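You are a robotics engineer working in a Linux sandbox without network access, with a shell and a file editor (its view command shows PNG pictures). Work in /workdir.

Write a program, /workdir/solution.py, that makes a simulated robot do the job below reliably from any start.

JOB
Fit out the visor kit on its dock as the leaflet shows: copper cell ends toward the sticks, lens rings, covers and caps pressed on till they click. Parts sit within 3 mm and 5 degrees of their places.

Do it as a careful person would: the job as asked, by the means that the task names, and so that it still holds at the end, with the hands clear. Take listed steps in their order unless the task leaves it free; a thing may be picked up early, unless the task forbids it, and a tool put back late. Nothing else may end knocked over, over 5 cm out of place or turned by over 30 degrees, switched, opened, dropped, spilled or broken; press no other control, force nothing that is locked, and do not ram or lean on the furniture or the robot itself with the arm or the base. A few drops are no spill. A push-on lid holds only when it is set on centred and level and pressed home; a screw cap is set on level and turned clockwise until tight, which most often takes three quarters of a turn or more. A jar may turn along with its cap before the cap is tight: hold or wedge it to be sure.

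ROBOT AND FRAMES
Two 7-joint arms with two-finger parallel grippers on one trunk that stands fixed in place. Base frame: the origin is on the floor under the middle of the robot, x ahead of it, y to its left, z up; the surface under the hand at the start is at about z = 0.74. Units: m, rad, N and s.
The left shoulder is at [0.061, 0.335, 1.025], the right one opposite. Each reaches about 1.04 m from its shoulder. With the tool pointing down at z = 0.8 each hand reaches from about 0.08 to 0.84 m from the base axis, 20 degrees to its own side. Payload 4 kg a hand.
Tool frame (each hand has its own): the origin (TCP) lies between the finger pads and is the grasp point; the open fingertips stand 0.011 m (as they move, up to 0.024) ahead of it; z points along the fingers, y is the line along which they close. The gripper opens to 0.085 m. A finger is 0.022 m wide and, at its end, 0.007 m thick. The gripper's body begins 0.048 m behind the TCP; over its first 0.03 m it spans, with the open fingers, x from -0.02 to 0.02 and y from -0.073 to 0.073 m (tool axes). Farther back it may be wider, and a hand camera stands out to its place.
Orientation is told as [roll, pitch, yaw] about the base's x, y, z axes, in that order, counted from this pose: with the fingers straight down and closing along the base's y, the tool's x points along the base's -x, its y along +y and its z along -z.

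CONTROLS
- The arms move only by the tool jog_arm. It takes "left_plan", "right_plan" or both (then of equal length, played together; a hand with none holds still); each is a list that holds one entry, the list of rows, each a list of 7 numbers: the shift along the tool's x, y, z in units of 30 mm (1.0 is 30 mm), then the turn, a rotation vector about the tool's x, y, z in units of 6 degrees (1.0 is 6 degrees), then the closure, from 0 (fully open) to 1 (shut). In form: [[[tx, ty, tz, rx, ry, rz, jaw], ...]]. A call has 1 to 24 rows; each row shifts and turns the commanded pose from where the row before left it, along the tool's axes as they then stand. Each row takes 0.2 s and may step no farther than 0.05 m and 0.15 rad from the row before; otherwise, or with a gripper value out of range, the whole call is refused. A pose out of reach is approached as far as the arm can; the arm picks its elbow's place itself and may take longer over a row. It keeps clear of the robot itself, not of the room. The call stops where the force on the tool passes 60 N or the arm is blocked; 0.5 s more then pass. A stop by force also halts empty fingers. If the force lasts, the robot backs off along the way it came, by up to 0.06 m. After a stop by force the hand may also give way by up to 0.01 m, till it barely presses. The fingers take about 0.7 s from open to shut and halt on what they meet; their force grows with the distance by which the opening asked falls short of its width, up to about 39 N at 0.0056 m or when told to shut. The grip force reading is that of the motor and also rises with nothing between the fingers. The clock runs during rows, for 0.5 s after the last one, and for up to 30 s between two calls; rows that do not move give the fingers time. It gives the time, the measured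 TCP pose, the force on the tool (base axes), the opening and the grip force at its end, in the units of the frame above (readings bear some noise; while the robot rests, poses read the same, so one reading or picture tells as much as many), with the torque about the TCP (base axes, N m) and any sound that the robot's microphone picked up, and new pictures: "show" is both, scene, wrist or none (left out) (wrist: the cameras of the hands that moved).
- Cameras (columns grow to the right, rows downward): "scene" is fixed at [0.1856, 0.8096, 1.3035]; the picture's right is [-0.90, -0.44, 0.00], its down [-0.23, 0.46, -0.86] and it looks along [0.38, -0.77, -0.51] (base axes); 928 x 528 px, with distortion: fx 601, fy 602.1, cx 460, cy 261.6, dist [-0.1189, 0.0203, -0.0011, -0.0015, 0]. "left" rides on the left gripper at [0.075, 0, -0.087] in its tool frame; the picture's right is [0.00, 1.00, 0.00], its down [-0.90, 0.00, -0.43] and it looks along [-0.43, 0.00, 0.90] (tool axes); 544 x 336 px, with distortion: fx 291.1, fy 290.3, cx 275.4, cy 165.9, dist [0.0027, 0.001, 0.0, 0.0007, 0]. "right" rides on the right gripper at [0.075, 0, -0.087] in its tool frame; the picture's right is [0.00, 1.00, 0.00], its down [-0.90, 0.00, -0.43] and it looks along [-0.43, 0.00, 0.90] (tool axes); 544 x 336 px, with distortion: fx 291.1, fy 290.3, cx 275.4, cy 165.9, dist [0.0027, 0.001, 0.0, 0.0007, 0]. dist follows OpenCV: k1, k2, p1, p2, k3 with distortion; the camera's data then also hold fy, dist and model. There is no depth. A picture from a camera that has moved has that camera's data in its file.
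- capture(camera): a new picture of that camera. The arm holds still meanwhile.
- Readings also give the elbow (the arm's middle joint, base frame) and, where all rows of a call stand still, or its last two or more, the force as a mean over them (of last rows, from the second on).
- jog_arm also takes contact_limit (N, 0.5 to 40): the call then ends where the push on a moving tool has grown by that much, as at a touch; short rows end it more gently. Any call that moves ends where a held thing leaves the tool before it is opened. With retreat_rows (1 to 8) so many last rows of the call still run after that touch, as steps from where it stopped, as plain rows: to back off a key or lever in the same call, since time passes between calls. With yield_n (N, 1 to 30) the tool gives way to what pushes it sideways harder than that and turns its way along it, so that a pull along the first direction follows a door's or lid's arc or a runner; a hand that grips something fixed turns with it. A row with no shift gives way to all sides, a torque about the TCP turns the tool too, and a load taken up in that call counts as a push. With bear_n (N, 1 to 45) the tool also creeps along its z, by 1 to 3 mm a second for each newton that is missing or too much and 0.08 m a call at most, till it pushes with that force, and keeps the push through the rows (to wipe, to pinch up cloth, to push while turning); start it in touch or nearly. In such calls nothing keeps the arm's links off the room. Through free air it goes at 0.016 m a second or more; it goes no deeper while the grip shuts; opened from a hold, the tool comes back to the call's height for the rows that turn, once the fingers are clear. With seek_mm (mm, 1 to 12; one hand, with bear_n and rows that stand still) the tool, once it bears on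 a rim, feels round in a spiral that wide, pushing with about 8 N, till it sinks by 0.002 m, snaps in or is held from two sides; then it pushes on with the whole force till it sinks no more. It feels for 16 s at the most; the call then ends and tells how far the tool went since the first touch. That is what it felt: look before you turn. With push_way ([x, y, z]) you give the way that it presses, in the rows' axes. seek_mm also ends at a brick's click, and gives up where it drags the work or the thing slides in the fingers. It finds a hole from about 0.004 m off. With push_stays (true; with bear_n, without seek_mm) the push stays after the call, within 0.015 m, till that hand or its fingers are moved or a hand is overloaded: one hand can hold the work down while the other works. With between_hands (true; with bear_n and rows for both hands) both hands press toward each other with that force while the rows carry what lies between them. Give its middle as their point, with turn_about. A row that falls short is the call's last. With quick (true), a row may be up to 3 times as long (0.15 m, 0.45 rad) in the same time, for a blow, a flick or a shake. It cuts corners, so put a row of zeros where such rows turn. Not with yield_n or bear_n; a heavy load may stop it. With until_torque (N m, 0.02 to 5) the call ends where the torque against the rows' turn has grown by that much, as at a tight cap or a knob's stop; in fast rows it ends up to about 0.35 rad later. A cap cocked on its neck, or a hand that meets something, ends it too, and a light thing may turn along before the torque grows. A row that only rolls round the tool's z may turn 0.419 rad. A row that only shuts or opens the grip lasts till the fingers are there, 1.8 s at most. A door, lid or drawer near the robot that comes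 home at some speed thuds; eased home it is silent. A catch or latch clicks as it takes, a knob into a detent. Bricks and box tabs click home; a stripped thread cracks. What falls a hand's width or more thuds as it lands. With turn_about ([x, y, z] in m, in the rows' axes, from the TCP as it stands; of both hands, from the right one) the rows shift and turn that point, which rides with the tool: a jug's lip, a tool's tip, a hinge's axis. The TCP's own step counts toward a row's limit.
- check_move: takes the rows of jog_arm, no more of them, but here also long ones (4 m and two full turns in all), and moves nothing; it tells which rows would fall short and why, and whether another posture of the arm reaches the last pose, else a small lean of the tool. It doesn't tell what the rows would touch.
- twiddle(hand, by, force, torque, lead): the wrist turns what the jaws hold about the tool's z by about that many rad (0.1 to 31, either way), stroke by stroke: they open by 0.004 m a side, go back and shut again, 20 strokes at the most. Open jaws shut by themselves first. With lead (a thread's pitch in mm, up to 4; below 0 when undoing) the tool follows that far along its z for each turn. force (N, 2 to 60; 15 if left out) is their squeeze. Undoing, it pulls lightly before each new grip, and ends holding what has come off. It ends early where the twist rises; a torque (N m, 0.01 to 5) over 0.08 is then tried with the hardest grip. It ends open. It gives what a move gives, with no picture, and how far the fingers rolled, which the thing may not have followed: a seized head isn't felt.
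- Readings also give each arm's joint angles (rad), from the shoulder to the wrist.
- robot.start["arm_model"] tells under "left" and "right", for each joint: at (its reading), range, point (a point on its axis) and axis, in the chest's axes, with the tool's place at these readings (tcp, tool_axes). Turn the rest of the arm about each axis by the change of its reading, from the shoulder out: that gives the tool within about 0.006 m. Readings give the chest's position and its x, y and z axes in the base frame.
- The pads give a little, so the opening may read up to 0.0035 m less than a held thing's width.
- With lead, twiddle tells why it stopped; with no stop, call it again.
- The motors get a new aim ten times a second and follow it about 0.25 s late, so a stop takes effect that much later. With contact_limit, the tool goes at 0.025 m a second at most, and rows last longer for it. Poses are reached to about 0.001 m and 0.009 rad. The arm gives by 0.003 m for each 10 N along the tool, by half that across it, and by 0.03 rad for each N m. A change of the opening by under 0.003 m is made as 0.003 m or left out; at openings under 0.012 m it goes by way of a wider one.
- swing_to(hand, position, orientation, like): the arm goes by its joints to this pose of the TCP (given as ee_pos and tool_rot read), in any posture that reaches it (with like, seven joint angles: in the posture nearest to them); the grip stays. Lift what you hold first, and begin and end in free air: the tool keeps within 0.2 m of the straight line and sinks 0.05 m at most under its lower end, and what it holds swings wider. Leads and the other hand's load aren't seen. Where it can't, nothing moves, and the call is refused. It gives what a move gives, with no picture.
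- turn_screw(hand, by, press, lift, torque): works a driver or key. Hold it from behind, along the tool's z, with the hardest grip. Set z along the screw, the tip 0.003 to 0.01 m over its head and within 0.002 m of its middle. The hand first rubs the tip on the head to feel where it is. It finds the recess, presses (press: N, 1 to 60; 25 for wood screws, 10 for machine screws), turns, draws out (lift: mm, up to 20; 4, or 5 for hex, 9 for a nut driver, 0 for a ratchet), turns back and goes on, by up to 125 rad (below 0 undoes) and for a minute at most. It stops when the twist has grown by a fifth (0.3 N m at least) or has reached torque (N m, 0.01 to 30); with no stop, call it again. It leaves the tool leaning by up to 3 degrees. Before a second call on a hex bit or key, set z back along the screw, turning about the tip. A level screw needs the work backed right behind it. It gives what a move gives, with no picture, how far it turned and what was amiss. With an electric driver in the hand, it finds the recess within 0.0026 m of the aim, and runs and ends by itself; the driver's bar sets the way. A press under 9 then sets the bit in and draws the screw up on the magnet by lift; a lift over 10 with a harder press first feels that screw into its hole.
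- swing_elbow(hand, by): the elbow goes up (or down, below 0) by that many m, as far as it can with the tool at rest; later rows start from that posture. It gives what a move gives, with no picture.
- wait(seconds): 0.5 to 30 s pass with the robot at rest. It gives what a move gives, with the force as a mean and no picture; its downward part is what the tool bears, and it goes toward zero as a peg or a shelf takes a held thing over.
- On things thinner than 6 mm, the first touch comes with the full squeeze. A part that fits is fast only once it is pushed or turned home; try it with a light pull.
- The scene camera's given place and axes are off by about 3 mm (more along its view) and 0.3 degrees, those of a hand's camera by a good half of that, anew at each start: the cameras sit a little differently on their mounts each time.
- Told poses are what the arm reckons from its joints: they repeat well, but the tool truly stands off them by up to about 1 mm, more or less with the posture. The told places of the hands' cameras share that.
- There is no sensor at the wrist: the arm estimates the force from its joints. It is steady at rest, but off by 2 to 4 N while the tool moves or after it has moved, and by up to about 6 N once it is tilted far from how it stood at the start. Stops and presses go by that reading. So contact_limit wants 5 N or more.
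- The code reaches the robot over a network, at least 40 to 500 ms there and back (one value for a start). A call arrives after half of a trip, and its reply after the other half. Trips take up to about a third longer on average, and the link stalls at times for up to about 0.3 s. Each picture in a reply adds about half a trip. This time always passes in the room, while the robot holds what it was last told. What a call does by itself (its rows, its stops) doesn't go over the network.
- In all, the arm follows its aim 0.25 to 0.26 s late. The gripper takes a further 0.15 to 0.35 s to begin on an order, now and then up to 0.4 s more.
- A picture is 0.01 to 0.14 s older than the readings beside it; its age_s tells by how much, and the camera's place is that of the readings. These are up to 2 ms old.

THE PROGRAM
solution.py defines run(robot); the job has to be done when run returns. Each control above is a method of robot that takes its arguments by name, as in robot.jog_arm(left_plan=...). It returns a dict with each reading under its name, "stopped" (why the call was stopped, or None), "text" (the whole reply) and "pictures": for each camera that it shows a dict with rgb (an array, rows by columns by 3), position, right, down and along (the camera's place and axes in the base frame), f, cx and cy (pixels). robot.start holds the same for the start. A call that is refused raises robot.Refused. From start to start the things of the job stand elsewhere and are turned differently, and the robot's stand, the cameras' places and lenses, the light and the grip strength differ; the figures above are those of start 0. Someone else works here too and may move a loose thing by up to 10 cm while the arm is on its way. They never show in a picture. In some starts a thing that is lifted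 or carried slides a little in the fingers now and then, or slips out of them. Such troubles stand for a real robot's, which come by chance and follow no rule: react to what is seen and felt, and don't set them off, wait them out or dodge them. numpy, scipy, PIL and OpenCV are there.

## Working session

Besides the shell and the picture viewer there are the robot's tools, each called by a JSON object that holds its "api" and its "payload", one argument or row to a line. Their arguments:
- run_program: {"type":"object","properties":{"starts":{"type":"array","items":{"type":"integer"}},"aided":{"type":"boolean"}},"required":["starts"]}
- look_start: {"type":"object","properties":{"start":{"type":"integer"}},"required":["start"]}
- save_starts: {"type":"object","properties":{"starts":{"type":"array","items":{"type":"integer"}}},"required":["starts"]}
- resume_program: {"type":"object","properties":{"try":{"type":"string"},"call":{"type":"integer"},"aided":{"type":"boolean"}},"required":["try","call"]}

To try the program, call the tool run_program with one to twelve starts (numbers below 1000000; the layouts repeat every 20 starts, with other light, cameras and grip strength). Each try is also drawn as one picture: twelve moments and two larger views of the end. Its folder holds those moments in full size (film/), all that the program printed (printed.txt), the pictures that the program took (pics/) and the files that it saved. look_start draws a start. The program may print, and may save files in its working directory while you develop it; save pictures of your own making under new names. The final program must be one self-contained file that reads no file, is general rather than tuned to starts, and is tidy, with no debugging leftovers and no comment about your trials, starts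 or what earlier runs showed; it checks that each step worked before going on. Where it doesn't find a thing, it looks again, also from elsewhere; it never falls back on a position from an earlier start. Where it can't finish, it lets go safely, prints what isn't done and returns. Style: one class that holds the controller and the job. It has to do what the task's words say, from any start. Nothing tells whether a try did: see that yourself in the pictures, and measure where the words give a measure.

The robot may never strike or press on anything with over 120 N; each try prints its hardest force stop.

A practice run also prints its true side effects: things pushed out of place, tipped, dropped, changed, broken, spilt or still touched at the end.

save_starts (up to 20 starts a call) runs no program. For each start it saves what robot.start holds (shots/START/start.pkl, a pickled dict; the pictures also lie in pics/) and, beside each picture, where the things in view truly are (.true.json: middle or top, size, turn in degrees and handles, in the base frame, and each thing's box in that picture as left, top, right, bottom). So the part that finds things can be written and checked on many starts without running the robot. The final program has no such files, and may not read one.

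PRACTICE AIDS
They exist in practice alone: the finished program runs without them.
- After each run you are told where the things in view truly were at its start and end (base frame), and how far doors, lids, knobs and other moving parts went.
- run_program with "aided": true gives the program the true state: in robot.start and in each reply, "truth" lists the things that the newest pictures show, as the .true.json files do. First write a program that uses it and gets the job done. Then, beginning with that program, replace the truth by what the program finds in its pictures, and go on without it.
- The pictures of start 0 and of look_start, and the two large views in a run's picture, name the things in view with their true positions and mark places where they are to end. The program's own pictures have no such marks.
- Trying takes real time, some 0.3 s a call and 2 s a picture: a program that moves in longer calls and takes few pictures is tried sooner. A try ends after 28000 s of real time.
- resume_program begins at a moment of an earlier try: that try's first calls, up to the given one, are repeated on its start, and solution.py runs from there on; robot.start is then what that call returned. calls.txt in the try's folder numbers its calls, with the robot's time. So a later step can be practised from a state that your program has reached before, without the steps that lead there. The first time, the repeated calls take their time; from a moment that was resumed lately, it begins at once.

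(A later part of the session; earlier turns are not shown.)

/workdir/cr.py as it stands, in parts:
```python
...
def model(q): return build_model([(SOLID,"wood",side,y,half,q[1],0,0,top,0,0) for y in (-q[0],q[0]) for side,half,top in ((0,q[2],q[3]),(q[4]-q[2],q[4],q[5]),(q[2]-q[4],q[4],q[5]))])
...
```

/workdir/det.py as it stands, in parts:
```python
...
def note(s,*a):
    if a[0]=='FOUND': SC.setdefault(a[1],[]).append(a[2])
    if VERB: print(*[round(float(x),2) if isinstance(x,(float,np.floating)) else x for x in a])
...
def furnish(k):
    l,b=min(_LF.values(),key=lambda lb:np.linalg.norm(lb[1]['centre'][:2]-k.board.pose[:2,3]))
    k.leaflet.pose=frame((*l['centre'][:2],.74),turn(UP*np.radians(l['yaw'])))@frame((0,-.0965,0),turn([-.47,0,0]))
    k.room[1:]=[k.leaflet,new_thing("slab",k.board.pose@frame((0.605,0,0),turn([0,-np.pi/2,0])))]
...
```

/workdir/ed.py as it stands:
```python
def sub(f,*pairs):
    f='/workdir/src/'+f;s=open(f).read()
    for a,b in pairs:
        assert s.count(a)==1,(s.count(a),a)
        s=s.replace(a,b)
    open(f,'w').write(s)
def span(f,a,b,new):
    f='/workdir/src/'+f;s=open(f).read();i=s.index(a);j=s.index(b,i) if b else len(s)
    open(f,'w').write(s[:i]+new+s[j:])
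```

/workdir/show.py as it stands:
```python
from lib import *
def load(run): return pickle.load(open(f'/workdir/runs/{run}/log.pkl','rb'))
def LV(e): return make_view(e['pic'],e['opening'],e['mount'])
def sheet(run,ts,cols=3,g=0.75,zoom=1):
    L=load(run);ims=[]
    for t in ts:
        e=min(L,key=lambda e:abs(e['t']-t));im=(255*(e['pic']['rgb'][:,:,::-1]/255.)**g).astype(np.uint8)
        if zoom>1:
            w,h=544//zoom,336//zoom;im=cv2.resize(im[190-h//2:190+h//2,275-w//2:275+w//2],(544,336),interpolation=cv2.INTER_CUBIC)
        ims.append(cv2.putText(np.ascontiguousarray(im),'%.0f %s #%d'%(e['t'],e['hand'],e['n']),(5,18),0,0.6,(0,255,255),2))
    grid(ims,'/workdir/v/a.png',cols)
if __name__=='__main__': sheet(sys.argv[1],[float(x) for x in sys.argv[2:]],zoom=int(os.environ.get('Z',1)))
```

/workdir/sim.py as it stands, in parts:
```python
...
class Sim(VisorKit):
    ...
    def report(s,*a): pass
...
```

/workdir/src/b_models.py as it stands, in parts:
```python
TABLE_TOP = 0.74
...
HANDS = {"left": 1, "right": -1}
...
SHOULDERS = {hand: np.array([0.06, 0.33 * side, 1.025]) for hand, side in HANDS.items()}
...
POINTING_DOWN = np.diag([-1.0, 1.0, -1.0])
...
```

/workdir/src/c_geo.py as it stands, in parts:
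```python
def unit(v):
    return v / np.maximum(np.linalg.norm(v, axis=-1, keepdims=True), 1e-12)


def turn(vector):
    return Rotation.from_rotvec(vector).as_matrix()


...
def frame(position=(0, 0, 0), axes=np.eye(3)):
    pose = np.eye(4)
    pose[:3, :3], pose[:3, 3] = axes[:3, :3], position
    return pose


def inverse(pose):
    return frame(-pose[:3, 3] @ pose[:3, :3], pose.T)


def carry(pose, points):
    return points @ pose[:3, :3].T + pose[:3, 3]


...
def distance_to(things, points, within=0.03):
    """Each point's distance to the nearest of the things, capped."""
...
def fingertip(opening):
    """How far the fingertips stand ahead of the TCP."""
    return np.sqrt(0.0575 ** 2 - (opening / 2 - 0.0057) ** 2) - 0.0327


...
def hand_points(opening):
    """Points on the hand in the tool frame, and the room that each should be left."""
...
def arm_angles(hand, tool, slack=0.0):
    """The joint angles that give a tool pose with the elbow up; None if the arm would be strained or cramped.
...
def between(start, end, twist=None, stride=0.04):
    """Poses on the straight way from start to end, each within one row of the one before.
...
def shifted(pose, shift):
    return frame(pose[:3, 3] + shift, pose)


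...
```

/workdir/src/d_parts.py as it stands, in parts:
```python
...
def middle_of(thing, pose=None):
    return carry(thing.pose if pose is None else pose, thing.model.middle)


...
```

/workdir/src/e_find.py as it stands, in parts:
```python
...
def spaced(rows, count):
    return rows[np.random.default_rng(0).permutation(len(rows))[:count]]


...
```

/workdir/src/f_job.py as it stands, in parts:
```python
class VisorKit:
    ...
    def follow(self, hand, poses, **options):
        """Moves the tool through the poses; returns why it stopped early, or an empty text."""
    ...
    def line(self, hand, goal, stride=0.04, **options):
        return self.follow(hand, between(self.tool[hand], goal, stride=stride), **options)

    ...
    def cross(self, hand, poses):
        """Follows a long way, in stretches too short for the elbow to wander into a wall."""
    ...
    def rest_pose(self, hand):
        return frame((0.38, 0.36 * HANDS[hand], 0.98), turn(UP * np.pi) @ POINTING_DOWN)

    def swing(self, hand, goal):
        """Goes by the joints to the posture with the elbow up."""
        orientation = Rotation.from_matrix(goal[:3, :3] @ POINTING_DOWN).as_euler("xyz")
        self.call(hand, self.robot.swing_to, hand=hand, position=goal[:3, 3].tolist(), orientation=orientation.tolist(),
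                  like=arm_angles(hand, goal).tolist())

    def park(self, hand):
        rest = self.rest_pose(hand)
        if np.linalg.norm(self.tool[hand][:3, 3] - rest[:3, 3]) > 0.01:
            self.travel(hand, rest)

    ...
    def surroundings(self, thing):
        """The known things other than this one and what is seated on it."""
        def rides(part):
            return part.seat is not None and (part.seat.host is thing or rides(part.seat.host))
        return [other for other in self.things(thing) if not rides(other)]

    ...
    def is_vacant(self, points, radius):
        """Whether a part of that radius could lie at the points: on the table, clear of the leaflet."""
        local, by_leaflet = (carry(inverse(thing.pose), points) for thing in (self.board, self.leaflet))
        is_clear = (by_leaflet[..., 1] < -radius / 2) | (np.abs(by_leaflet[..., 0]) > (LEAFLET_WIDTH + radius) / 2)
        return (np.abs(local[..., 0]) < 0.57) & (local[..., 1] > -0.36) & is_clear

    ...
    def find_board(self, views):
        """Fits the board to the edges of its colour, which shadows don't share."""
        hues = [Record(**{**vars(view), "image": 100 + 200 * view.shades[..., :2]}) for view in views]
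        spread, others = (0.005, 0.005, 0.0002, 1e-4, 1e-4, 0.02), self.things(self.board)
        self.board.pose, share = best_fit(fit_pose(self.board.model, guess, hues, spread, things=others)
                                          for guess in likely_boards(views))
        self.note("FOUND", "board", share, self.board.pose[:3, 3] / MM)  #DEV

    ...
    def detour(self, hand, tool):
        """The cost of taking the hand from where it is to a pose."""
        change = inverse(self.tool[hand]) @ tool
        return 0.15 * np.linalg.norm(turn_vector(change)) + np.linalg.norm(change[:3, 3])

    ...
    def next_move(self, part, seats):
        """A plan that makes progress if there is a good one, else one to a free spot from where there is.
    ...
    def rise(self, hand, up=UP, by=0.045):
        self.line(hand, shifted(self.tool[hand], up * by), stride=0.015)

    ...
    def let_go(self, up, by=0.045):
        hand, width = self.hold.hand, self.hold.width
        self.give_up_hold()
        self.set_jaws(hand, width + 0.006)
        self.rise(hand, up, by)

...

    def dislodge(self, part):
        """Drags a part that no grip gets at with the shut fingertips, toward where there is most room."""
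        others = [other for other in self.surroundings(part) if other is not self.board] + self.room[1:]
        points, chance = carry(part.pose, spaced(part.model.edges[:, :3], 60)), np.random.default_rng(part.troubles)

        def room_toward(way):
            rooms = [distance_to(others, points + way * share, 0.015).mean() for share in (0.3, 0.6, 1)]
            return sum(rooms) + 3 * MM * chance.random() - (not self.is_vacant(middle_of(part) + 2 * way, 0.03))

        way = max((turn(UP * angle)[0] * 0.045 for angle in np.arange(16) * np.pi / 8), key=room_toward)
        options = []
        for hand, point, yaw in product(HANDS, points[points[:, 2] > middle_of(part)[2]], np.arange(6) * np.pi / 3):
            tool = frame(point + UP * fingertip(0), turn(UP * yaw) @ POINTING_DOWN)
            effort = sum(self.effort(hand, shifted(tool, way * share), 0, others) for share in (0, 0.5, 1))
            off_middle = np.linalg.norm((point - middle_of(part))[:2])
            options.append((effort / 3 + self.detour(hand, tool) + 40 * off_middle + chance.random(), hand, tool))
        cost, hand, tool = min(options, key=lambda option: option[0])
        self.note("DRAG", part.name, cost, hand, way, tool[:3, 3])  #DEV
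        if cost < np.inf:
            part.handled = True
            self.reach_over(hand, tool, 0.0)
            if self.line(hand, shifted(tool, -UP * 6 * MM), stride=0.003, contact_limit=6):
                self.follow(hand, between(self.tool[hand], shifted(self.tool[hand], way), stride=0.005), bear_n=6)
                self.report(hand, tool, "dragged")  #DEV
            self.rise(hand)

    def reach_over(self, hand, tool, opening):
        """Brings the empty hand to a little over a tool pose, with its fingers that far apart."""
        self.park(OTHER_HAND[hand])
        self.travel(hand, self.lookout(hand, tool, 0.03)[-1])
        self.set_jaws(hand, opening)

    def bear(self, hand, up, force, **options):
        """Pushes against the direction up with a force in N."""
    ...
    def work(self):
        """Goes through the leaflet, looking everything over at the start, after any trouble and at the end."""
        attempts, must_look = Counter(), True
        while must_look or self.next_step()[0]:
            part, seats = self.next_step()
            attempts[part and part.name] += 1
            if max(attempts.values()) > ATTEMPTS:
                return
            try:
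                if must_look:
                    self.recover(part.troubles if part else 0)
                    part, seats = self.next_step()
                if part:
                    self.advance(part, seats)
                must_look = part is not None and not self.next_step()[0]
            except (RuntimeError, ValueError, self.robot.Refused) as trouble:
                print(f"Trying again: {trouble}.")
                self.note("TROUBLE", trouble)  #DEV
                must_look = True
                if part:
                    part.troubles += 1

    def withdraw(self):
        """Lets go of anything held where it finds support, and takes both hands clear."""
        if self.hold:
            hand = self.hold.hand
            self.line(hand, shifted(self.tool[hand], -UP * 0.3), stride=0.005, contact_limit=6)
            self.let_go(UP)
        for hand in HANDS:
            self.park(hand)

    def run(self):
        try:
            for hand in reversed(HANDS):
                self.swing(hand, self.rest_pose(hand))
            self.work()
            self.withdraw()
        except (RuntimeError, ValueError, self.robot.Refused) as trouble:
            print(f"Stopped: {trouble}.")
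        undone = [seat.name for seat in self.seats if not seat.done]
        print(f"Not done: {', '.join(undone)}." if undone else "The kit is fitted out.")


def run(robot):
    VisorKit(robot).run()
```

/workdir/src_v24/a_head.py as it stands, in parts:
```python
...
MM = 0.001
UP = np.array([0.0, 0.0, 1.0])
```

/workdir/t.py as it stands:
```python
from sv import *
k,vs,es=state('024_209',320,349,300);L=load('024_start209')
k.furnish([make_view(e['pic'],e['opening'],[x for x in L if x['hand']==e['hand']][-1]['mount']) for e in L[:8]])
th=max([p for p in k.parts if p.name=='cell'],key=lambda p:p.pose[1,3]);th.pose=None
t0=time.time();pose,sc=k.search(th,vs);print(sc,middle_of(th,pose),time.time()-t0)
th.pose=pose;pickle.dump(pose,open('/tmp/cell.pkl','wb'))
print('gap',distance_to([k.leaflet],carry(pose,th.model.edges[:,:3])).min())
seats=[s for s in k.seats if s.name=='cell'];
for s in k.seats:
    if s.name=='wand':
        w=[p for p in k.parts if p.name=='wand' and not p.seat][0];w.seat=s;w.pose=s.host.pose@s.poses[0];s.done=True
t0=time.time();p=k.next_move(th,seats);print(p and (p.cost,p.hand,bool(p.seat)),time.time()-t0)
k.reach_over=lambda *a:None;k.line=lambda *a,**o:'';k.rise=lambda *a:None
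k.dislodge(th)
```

```bash
cd /workdir && cat sv.py && cat ms.py | head -40 && cat both.sh && cat det.py && cat sim.py && ls runs | tail -15
```

```text
"""sv.py RUN_start t0 t1 name: verbose search of a thing on the views between t0 and t1, things as known at t1+"""
from det import *
import det
det.VERB=1
def state(run,t0,t1,tk=None):
    L=pickle.load(open(f'runs/{run.split("_")[0]}_start{run.split("_")[1]}/log.pkl','rb'));es=[e for e in L if t0<=e['t']<=t1]
    k=VisorKit(NS(start=ST));free=[k.board,k.dock,*k.parts]
    for h in HANDS: k.tool[h]=k.rest_pose(h)
    for n,p in ([e for e in L if e['t']>=tk][0] if tk else es[-1])['things']: [t for t in free if t.name==n and t.pose is None][0].pose=p
    furnish(k)
    for s in k.seats:
        for p in k.parts:
            if p.name==s.name and not p.seat and not s.done and p.pose is not None and s.host.pose is not None and lies_in(p,p.pose,s): p.seat=s;s.done=True;p.handled=True;p.local=inverse(s.host.pose)@p.pose
    return k,[make_view(e['pic'],e['opening'],e['mount']) for e in es],es
if __name__=='__main__':
    k,vs,es=state(sys.argv[1],float(sys.argv[2]),float(sys.argv[3]));th=[p for p in k.parts if p.name==sys.argv[4]][int(sys.argv[5])]
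    th.handled=bool(int(os.environ.get('H',1)));print(len(vs),middle_of(th),[(u['centre'],u['yaw'],u['tilt']) for u in es[-1]['truth'] if NAME.get(u['name'])==th.name])
    pose,sc=k.search(th,vs);print(sc,middle_of(th,pose))
    ims=[draw(v,[(th.model,pose)],out=400,bodies=k.things(th)) for v in vs if in_sight(v,middle_of(th,pose)[None],[]).all()];grid(ims[:4],'v/a.png',4)
"""ms.py RUN:t RUN:t ... [Z env] -> v/a.png ; O=1 overlays the things as known"""
from show import *
ims=[];zoom=float(os.environ.get('Z',1));C={}
for a in sys.argv[1:]:
    run,t=a.split(':');run=glob.glob(f'/workdir/runs/{run.split("_")[0]}_start{run.split("_")[1]}')[0].split('/')[-1]
    L=C.setdefault(run,None) or load(run);C[run]=L
    if t.startswith('#'): e=min(L,key=lambda e:abs(e['n']-int(t[1:])))
    else: e=min(L,key=lambda e:abs(e['t']-float(t)))
    im=np.ascontiguousarray((255*(e['pic']['rgb'][:,:,::-1]/255.)**0.75).astype(np.uint8))
    w,h=int(544/zoom),int(336/zoom);x0=max(275-w//2,0);y0=min(max(190-h//2,0),336-h)
    im=np.ascontiguousarray(cv2.resize(im[y0:y0+h,x0:x0+w],(544,336),interpolation=cv2.INTER_CUBIC))
    if os.environ.get('O'):
        v=LV(e);T=[new_thing(n,p) for n,p in e['things']]
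        if e['hold']: T.append(new_thing(e['hold'][0],v.tool@e['hold'][1]))
        for th in T:
            E=visible_edges(v,th.model,th.pose,[u for u in T if u is not th])
            for p in (project(v,carry(th.pose,E[:,:3]))-(x0,y0)+.5)*zoom-.5: cv2.circle(im,tuple(np.rint(p).astype(int)),0,(0,0,255),1)
    ims.append(cv2.putText(im,'%s %.0f %s #%d'%(run[9:],e['t'],e['hand'],e['n']),(5,18),0,0.6,(0,255,255),2))
grid(ims,'/workdir/v/a.png',3 if len(ims)>4 else 2)
export OMP_NUM_THREADS=1 OPENBLAS_NUM_THREADS=1
python3 "$@" 0 > /tmp/o0.txt 2>&1 & python3 "$@" 1 > /tmp/o1.txt 2>&1; wait; cat /tmp/o0.txt /tmp/o1.txt
from show import *
from types import SimpleNamespace as NS
NAME={'charging dock':'dock','trial visor':'visor','face pad':'pad','control wand':'wand','battery cell':'cell','cell cover':'cover','stick cap':'cap','red lens ring':'red ring','blue lens ring':'blue ring','power pack':'pack','visor kit board':'board'}
VERB=int(os.environ.get('VERB',0));SC={}
def note(s,*a):
    if a[0]=='FOUND': SC.setdefault(a[1],[]).append(a[2])
    if VERB: print(*[round(float(x),2) if isinstance(x,(float,np.floating)) else x for x in a])
VisorKit.note=note
_LF=pickle.load(open('leaflets.pkl','rb'))
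def furnish(k):
    l,b=min(_LF.values(),key=lambda lb:np.linalg.norm(lb[1]['centre'][:2]-k.board.pose[:2,3]))
    k.leaflet.pose=frame((*l['centre'][:2],.74),turn(UP*np.radians(l['yaw'])))@frame((0,-.0965,0),turn([-.47,0,0]))
    k.room[1:]=[k.leaflet,new_thing("slab",k.board.pose@frame((0.605,0,0),turn([0,-np.pi/2,0])))]
ST=logs()[0][1][0]['state']
def surveys():
    for f in sorted(glob.glob('runs/00[78]*/log.pkl')+glob.glob('runs/01[27]*/log.pkl')):
        nm=f.split('/')[1]
        def get(f=f,nm=nm):
            L=pickle.load(open(f,'rb'));k=VisorKit(NS(start=ST))
            for h in HANDS: k.tool[h]=k.rest_pose(h)
            if nm<'009': es=L[1:9];vs=[V(e,nm) for e in es]
            else: es=L[:8];vs=[make_view(e['pic'],e['opening'],[x for x in L if x['hand']==e['hand']][-1]['mount']) for e in es]
            T=list({(t['name'],tuple(np.round(t['centre'],2))):t for e in es for t in e['truth'] if t['name'] in NAME}.values())
            return k,vs,T
        yield nm,get
def compare(k,T):
    out=[];seen={}
    for th in [k.board,k.dock,*sorted(k.parts,key=lambda part:(part.kind=="cover",-part.model.half.max()))]:
        i=seen[th.name]=seen.get(th.name,-1)+1;sc=SC[th.name][i]
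        if th.pose is None: out.append(f'!{th.name} none');continue
        t=min([t for t in T if NAME[t['name']]==th.name],key=lambda t:np.linalg.norm(t['centre']-middle_of(th)))
        d=(middle_of(th)-t['centre'])/MM;P=th.pose[:3,:3]@(turn([np.pi/2,0,0]) if th.kind=='cell' else np.eye(3))
        tl=np.degrees(tilt_of(P[:,2]));yaw=np.degrees(np.arctan2(-P[0,1],P[1,1]));per={'cover':180,'pack':180,'cell':180 if t['tilt']>90 else 360}.get(th.kind,360)
        dy=0 if th.kind in('cap','ring') else (yaw-t['yaw']+per/2)%per-per/2
        bad=np.linalg.norm(d)>3.3 or abs(dy)>3 or (abs(tl-t['tilt'])>3 and th.kind!='cell') or sc<.4 and th is not k.board
        if bad: out.append('%s %.2f d%s yaw%.0f tilt %.0f/%d'%(th.name,sc,np.round(d).astype(int),dy,tl,t['tilt']))
    return out
if __name__=='__main__':
  for i,(nm,get) in enumerate(surveys()):
    if (sys.argv[1] in('0','1') and i%2==int(sys.argv[1])) or nm in sys.argv[1:]:
        k,vs,T=get();t0=time.time();SC.clear();k.find_board(vs);k.find_all(vs,FOUND);print(nm,round(time.time()-t0),'; '.join(compare(k,T)),flush=True)
"""kinematic dry run of the job on cached surveys:  sim.py HALF|names [SEED=n moves parts at random]"""
from det import *
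import det
C={**pickle.load(open('cache0.pkl','rb')),**pickle.load(open('cache1.pkl','rb'))}
SEED=int(os.environ.get('SEED',0))
class Sim(VisorKit):
    def note(s,*a):
        if a[0]=='TROUBLE': s.out.append('!'+str(a[1]))
        if det.VERB: print(*[round(float(x),2) if isinstance(x,(float,np.floating)) else x for x in a])
    def report(s,*a): pass
    def follow(s,hand,poses,**o):
        for p in poses:
            if arm_angles(hand,p,0.15) is None: s.out.append('?reach');break
        s.tool[hand]=poses[-1] if 'contact_limit' not in o or len(poses)<2 or np.linalg.norm(poses[-1]-poses[-2])>.0035 else poses[-2]
        if o.get('bear_n')==6: s.tool[hand]=shifted(s.tool[hand],-UP*.003)
        if o.get('bear_n',0)>30 and s.cur!='cell': s.clicked=True
        s.state[hand+'_opening']=max(s.jaws[hand],s.width);return ''
    def look(s,hand): return None
    def relocate(s,part,views): return True
    def check_hold(s,v): pass
    def refit_host(s,h,v): pass
    def survey(s,n): pass
    def elbow_room(s,h): return 1
    def score_in_place(s,t,v): return 1
    def inspect(s,part):
        hand=min(HANDS,key=lambda n:np.linalg.norm(s.tool[n][:3,3]-middle_of(part)));s.open_wide(hand)
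        s.view_from(hand,s.lookout(hand,s.tool[hand],0.015)[::-1]);return part.pose,True
    def pick_up(s,part,p):
        s.width=p.width;s.cur=part.kind
        if p.cost>3 or not p.seat: s.out.append('%s%s %s %.1f %d/%d'%(part.name,'' if p.seat else '*',p.hand[0],p.cost,np.degrees(tilt_of(-(part.pose@p.grip)[:3,2])),np.degrees(tilt_of(-(p.goal@p.grip)[:3,2]))))
        super().pick_up(part,p)
def kit(nm):
    k=Sim(NS(start=dict(ST),Refused=KeyError));k.out=[];k.width=0;things,T=C[nm];free=[k.board,k.dock,*k.parts]
    for h in HANDS: k.tool[h]=k.rest_pose(h)
    for n,p in things: [t for t in free if t.name==n and t.pose is None][0].pose=p
    furnish(k)
    for th in k.parts:
        t=min([t for t in T if NAME[t['name']]==th.name],key=lambda t:np.linalg.norm(t['centre']-middle_of(th)))
        if th.kind=='cap':
            R=turn([np.pi*(t['tilt']>150),0,0])
            if abs(t['tilt']-90)<30:
                e=carry(inverse(k.board.pose),np.array(t['centre']))[:2];R=k.board.pose[:3,:3]@(turn([0,np.pi/2,0]) if abs(e[0])>.37 else turn([np.pi/2*(1-2*(SEED%2)),0,0]))
            th.pose=k.resting_poses(th,frame(t['centre'],R)@frame(-th.model.middle))[0]
    rng=np.random.default_rng(SEED*100+int(nm.split('start')[1]))
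    for th in k.parts if SEED>1 else ():
        for _ in range(30 if th.model.half.max()<.07 else 0):
            p=shifted(spun(th,th.pose,UP*rng.uniform(-.6,.6)),np.r_[rng.uniform(-.07,.07,2),0]);p=k.resting_poses(th,p)[0]
            if middle_of(th,p)[0]<.84 and middle_of(th,p)[2]<middle_of(th)[2]+.012 and distance_to(k.things(th)[1:]+k.room[1:],carry(p,th.model.edges[:,:3])).min()>.01 and k.is_vacant(middle_of(th,p),.02): th.pose=p;break
    return k
if __name__=='__main__':
  import io,contextlib
  for i,nm in enumerate(sorted(C)):
    if (sys.argv[1] in('0','1') and i%2==int(sys.argv[1])) or nm in sys.argv[1:]:
        k=kit(nm);t0=time.time();VisorKit.work.__globals__['ATTEMPTS']=9
        with contextlib.redirect_stdout(sys.stdout if det.VERB else io.StringIO()): k.work()
        try: k.withdraw()
        except RuntimeError as e: k.out.append(str(e))
        o=[x for j,x in enumerate(k.out) if j==0 or x!=k.out[j-1]]
        print(nm[1:3]+nm[9:].rjust(3),round(time.time()-t0),'; '.join(o)[:330],[s.name for s in k.seats if not s.done] or '',flush=True)
023_start105
023_start106
023_start108
023_start109
023_start111
024_start200
024_start201
024_start202
024_start203
024_start204
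024_start205
024_start206
024_start207
024_start208
024_start209
```

```bash
cd /workdir && python3 ms.py 024_209:325 024_209:330 024_209:335 024_209:340 024_209:345 024_209:349 && grep -v "cand\|refine\|peak\|FOUND" runs/024_start209/notes.txt | cut -c1-200 | awk '$1>=255 && $1<=352' | head -50
```

```text
259 relocated pad 0.69 [-0.61 -0.74  0.08] [-0.  0.  1.]
264 hover pad 0.63
268 gripped 0.0147 46.9 [-1.0, 1.7, 1.0] [-0.17 -0.38  0.32]
276 hold [-0.29  0.01  0.4 ] [-0.29  0.3   0.25] 0.73 or 0 0 0.73
276 host visor [-0.23  1.04 -0.67] [ 0.56  0.29 -0.11] 0.78
278 hold [-0.    0.03 -0.15] [-0.23  0.01 -0.  ] 0.73 or 0 0 0.71
278 host visor [-0.06 -0.03  0.01] [0.05 0.19 0.09] 0.76
282     touch(stop0) [-0.87 -0.33  2.73] [-2.0, -0.9, 0.6] 0.0147 stopped in row 8 (right hand): the force on the tool changed {'stopped in row 8 (right hand)': "the force on the tool changed by as mu
285     press1 [-0.57 -0.23  2.63] [-3.1, -2.0, 6.1] 0.0147  {}
288     eased [-0.57 -0.23  2.73] [-1.6, -1.0, 0.3] 0.0147  {}
296 host visor [0.75 0.39 0.6 ] [-0.18 -0.04 -0.01] 0.7
296 seated pad [-0.37 -0.45  0.86] 0.67 0.7 False
296 plan wand right 0.78 0.014 True 0.0395 2.41
302 relocated wand 0.72 [-0.29 -0.61 -0.25] [0. 0. 1.]
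305 hover wand 0.73
310 gripped 0.04 47.2 [-0.5, -0.8, 0.4] [-0.19  0.03 -0.42]
313 TROUBLE the wand slipped out of the fingers
```

View /workdir/v/a.png

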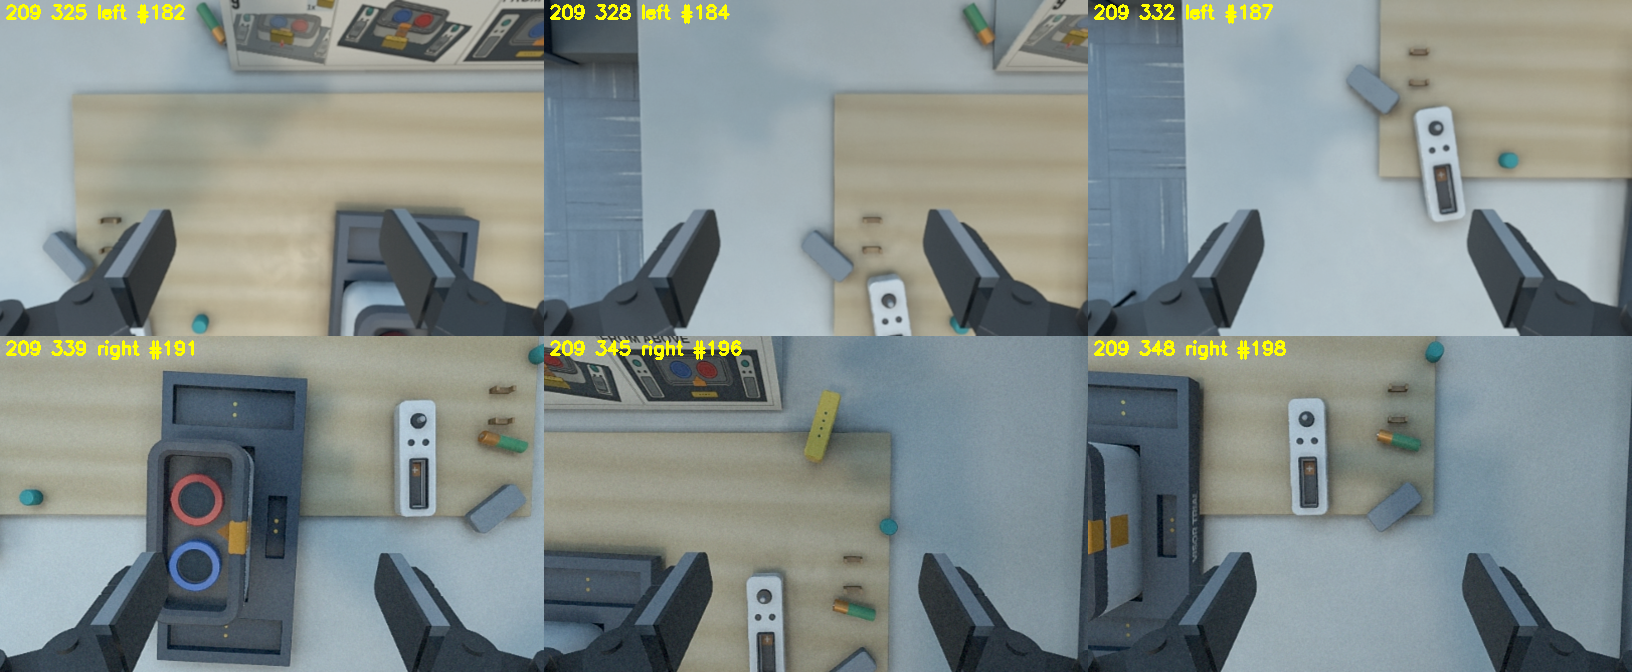

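```bash
cd /workdir && cat ed.py && cat > e1.py <<'EOF'
from ed import *
span('src/f_job.py','    def dislodge(self, part):','    def reach_over(','''    def dislodge(self, part):
        """Drags a part that no grip gets at with the shut fingertips, toward where there is most room."""
        points, middle = carry(part.pose, spaced(part.model.edges[:, :3], 60)), middle_of(part)
        is_on_table = points[:, 2].min() < TABLE_TOP + 4 * MM
        others = [other for other in self.surroundings(part) if other is not self.board or is_on_table] + self.room[1:]
        chance = np.random.default_rng(part.troubles)

        def room_toward(way):
            rooms = [distance_to(others, points + way * share, 0.015).mean() for share in (0.3, 0.6, 1)]
            too_far = max(middle[0] + way[0] - 0.8, 0)
            return sum(rooms) + 3 * MM * chance.random() - too_far / 8 - (not self.is_vacant(middle + 2 * way, 0.03))

        way = max((turn(UP * angle)[0] * 0.045 for angle in np.arange(16) * np.pi / 8), key=room_toward)
        options = []
        for hand, point, yaw, lean in product(HANDS, points[points[:, 2] > middle[2]], range(6), (0, 0.35, 0.7)):
            outward = turn(unit(np.cross(point - SHOULDERS[hand], UP)) * lean)
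            axes = outward @ turn(UP * yaw * np.pi / 3) @ POINTING_DOWN
            tool = frame(point - axes[:, 2] * fingertip(0), axes)
            effort = np.mean([self.effort(hand, shifted(tool, way * share), 0, others) for share in (0, 0.5, 1)])
            off_middle = np.linalg.norm((point - middle)[:2])
            options.append((effort + self.detour(hand, tool) + 40 * off_middle + chance.random(), hand, tool))
        cost, hand, tool = min(options, key=lambda option: option[0])
        self.note("DRAG", part.name, cost, hand, way, tool[:3, 3], tool[:3, 2])  #DEV
        if cost < np.inf:
            part.handled = True
            self.reach_over(hand, tool, 0.0)
            if self.line(hand, shifted(tool, -UP * 6 * MM), stride=0.003, contact_limit=6):
                stroke = between(self.tool[hand], shifted(self.tool[hand], way), stride=0.005)
                self.follow(hand, stroke, bear_n=6, push_way=(-tool[2, :3]).round(4).tolist())
                self.report(hand, tool, "dragged")  #DEV
            self.rise(hand)

''')
sub('det.py',('k.find_board(vs);k.find_all','k.find_board(vs);k.furnish(vs);k.find_all'))
EOF
python3 e1.py && python3 t.py 2>&1 | grep -v "cand\|refine\|peak" | tail
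```

```text
def sub(f,*pairs):
    f='/workdir/src/'+f;s=open(f).read()
    for a,b in pairs:
        assert s.count(a)==1,(s.count(a),a)
        s=s.replace(a,b)
    open(f,'w').write(s)
def span(f,a,b,new):
    f='/workdir/src/'+f;s=open(f).read();i=s.index(a);j=s.index(b,i) if b else len(s)
    open(f,'w').write(s[:i]+new+s[j:])Traceback (most recent call last):
  File "/workdir/e1.py", line 2, in <module>
    span('src/f_job.py','    def dislodge(self, part):','    def reach_over(','''    def dislodge(self, part):
    ~~~~^^^^^^^^^^^^^^^^^^^^^^^^^^^^^^^^^^^^^^^^^^^^^^^^^^^^^^^^^^^^^^^^^^^^^^^^^^^^^^^^^^^^^^^^^^^^^^^^^^^^^^
            """Drags a part that no grip gets at with the shut fingertips, toward where there is most room."""
            ^^^^^^^^^^^^^^^^^^^^^^^^^^^^^^^^^^^^^^^^^^^^^^^^^^^^^^^^^^^^^^^^^^^^^^^^^^^^^^^^^^^^^^^^^^^^^^^^^^
    ...<29 lines>...
    
    
    ''')
    ^^^^
  File "/workdir/ed.py", line 8, in span
    f='/workdir/src/'+f;s=open(f).read();i=s.index(a);j=s.index(b,i) if b else len(s)
                          ~~~~^^^
FileNotFoundError: [Errno 2] No such file or directory: '/workdir/src/src/f_job.py'
```

```bash
cd /workdir && sed -i "s#span('src/f_job.py'#span('f_job.py'#; s#sub('det.py'#sub('../det.py'#" e1.py && python3 e1.py && python3 t.py 2>&1 | grep -v "cand\|refine\|peak" | tail
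```

```text
0.41464931280882894 [0.87 0.17 0.75] 4.9544923305511475
gap -0.0031773213318514737
None 2.179309606552124
DRAG cell inf left [-0.03  0.03  0.  ] [0.89 0.18 0.78] [ 0.  0. -1.]
```

```bash
cd /workdir && cat >> t.py <<'EOF'
points=carry(th.pose,spaced(th.model.edges[:,:3],60));middle=middle_of(th)
print(carry(inverse(k.leaflet.pose),points).min(0),carry(inverse(k.leaflet.pose),points).max(0))
others=k.surroundings(th)+k.room[1:]
p=points[points[:,2]>middle[2]];p=p[p[:,1].argmax()]
for lean in (.5,.7,.9):
  for hd in (-.8,-.4,0,.4):
    o=[]
    for yaw in range(6):
        axes=turn(unit(np.cross(p-SHOULDERS['left'],UP))@turn(UP*hd).T*lean)@turn(UP*yaw*np.pi/3)@POINTING_DOWN
        tool=frame(p-axes[:,2]*fingertip(0),axes);P,M=hand_points(0.)
        o.append('%d%d %5.1f'%(arm_angles('left',tool) is not None,arm_angles('left',shifted(tool,UP*.12)) is not None,(distance_to(others,carry(tool,P),.012)-M).min()*1e3))
    print(lean,hd,' | '.join(o))
EOF
python3 t.py 2>&1 | grep -v "cand\|refine\|peak" | tail -14
```

```text
DRAG cell inf left [-0.03  0.03  0.  ] [0.89 0.18 0.78] [ 0.  0. -1.]
[-0.25  0.03  0.02] [-0.21  0.07  0.04]
0.5 -0.8 00  -4.5 | 00   6.0 | 00 -16.2 | 00  -4.5 | 00   6.0 | 00   6.0
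0.5 -0.4 00  -6.7 | 11   0.1 | 11 -23.6 | 11  -6.7 | 11   0.1 | 11   4.8
0.5 0 00  -9.0 | 11 -17.5 | 11 -22.1 | 11  -9.0 | 11 -17.5 | 11  -7.1
0.5 0.4 10 -20.8 | 11 -32.4 | 11 -33.3 | 11 -21.9 | 11 -32.4 | 11 -18.6
0.7 -0.8 10   6.0 | 11   6.0 | 11   5.1 | 11   6.0 | 11   6.0 | 11   1.9
0.7 -0.4 10   5.2 | 11   6.0 | 11   0.3 | 11   6.0 | 11   6.0 | 11   3.2
0.7 0 00   1.2 | 01  -8.2 | 01   2.6 | 01   1.2 | 01  -8.2 | 01   5.1
0.7 0.4 11 -11.8 | 11 -20.7 | 11 -14.4 | 11 -21.2 | 11 -20.7 | 00  -5.0
0.9 -0.8 11  -6.0 | 01   3.9 | 11   6.0 | 11   6.0 | 11   3.9 | 11  -7.3
0.9 -0.4 00 -10.2 | 00  -6.4 | 00   3.5 | 00   3.1 | 00  -6.4 | 00  -8.8
0.9 0 00  -7.9 | 00  -6.1 | 00  -5.2 | 00   2.0 | 00  -6.1 | 00  -9.5
0.9 0.4 00 -12.8 | 00 -10.2 | 00  -5.8 | 00 -12.8 | 00 -10.2 | 00  -5.8
```

```bash
cd /workdir && cat > e1.py <<'EOF'
from ed import *
sub('f_job.py',('''        for hand, point, yaw, lean in product(HANDS, points[points[:, 2] > middle[2]], range(6), (0, 0.35, 0.7)):
            outward = turn(unit(np.cross(point - SHOULDERS[hand], UP)) * lean)
            axes = outward @ turn(UP * yaw * np.pi / 3) @ POINTING_DOWN
''','''        leans = [(0, 0), *product((0.35, 0.7), (-0.6, 0, 0.6))]
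        for hand, point, yaw, (lean, heading) in product(HANDS, points[points[:, 2] > middle[2]], range(6), leans):
            hinge = turn(UP * heading) @ unit(np.cross(point - SHOULDERS[hand], UP))
            axes = turn(hinge * lean) @ turn(UP * yaw * np.pi / 3) @ POINTING_DOWN
'''))
EOF
python3 e1.py; sed -i '/^points=carry(th.pose,spaced/,$d' t.py; cat >> t.py <<'EOF'
print(time.time()-t0)
for d in (.02,.03,.045):
    th.pose=shifted(pose,np.array([-.7,.7,0])*d);p=k.next_move(th,seats);print(d,p and (p.cost,p.hand,bool(p.seat)))
EOF
python3 t.py 2>&1 | grep -v "cand\|refine\|peak" | tail -14
```

```text
0.41464931280882894 [0.87 0.17 0.75] 4.662194490432739
gap -0.0031773213318514737
None 2.1212117671966553
DRAG cell 1.98 left [-0.03  0.03  0.  ] [0.86 0.19 0.77] [ 0.45 -0.46 -0.76]
4.745488405227661
0.02 (np.float64(5.644707685540029), 'left', False)
0.03 (np.float64(4.276519576568758), 'left', False)
0.045 (np.float64(4.200638980339557), 'left', True)
```

```bash
cd /workdir && sed -i 's/s.view_from(hand,s.lookout(hand,s.tool\[hand\],0.015)\[::-1\]);return part.pose,True/s.view_from(hand,s.lookout(hand,s.tool[hand],0.015)[::-1]);return True/' sim.py && time bash both.sh sim.py
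```

```text
07 16 39 cap* r 3.3 34/28; cap* r 3.5 49/12 
08  0 11  
08 10 21 cap* r 4.1 28/25 
08 15 11  
08 19 8  
08  3 11  
08  6 9  
12 12 9  
12 14 12 cell r 3.9 10/11 
12 17 10 cell* l 1.6 12/30 
12  7 10  
07  5 61 cap* r 7.0 10/43; pack* r 1.0 8/0; pack* r 2.7 33/56 
08  1 9  
08 12 9  
08 18 28 cell* r 0.1 0/0; cap* r 4.1 19/32 
08  2 9  
08  4 8  
08  8 46 pack* r 0.8 9/9; pack* r 2.7 33/55 
12 13 9  
12 15 10  
12  2 9  
12  9 11  
real	3m29.473s
user	5m56.490s
sys	0m0.662s
```

```bash
cd /workdir && time bash both.sh det.py
```

```text
007_start16 33 
008_start0 31 cap 0.82 d[0 1 0] yaw0 tilt 180/0
008_start10 36 
008_start15 30 cap 0.79 d[0 1 0] yaw0 tilt 180/0
008_start19 33 cap 0.74 d[ 2 -1  0] yaw0 tilt 180/0
008_start3 41 
008_start6 35 
012_start12 36 
012_start14 47 
012_start17 32 
012_start7 32 
017_start23 36 
017_start28 32 pack 0.68 d[-1  0  0] yaw-67 tilt 90/90
017_start32 33 
017_start36 33 cell 0.74 d[ 3 -1  0] yaw-0 tilt 0/0
007_start5 54 pack 0.68 d[0 0 0] yaw-89 tilt 90/90
008_start1 34 
008_start12 34 cap 0.79 d[2 1 0] yaw0 tilt 180/0
008_start18 41 
008_start2 38 cap 0.73 d[0 1 0] yaw0 tilt 180/0
008_start4 35 
008_start8 32 pack 0.94 d[-1  1  0] yaw45 tilt 90/90
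012_start13 37 
012_start15 32 
012_start2 39 
012_start9 32 
017_start25 31 pack 0.71 d[ 0 -1  0] yaw-90 tilt 90/90
017_start30 35 visor 0.53 d[2 3 0] yaw-0 tilt 0/0; pack 0.72 d[2 3 0] yaw-1 tilt 3/0
017_start34 35 cap 0.69 d[0 0 0] yaw0 tilt 180/0
017_start38 37 
real	9m8.854s
user	17m35.317s
sys	0m3.143s
```

```bash
cd /workdir && cat > e1.py <<'EOF'
from ed import *
sub('f_job.py',('''            except (RuntimeError, ValueError, self.robot.Refused) as trouble:
                print(f"Trying again: {trouble}.")
                self.note("TROUBLE", trouble)  #DEV
''','''            except Exception as trouble:
                print(f"Trying again: {trouble}.")
                self.note("TROUBLE", trouble, "" if type(trouble) is RuntimeError else __import__("traceback").format_exc())  #DEV
'''))
span('f_job.py','    def withdraw(self):','def run(robot)','''    def withdraw(self):
        """Lets go of anything held where it finds support, and takes both hands clear."""
        if self.hold:
            hand = self.hold.hand
            self.line(hand, shifted(self.tool[hand], -UP * 0.3), stride=0.005, contact_limit=6)
            self.let_go(UP)
        for hand in HANDS:
            self.park(hand)

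    def start_up(self):
        for hand in reversed(HANDS):
            self.swing(hand, self.rest_pose(hand))

    def run(self):
        for stage in (self.start_up, self.work, self.withdraw):
            try:
                stage()
            except (RuntimeError, self.robot.Refused) as trouble:
                print(f"Stopped: {trouble}.")
        undone = [seat.name for seat in self.seats if not seat.done]
        print(f"Not done: {', '.join(undone)}." if undone else "The kit is fitted out.")


''')
EOF
python3 e1.py && python3 build.py debug && python3 -m py_compile solution.py && rm -rf src_v25 && cp -r src src_v25
```

```text
1866 lines
```

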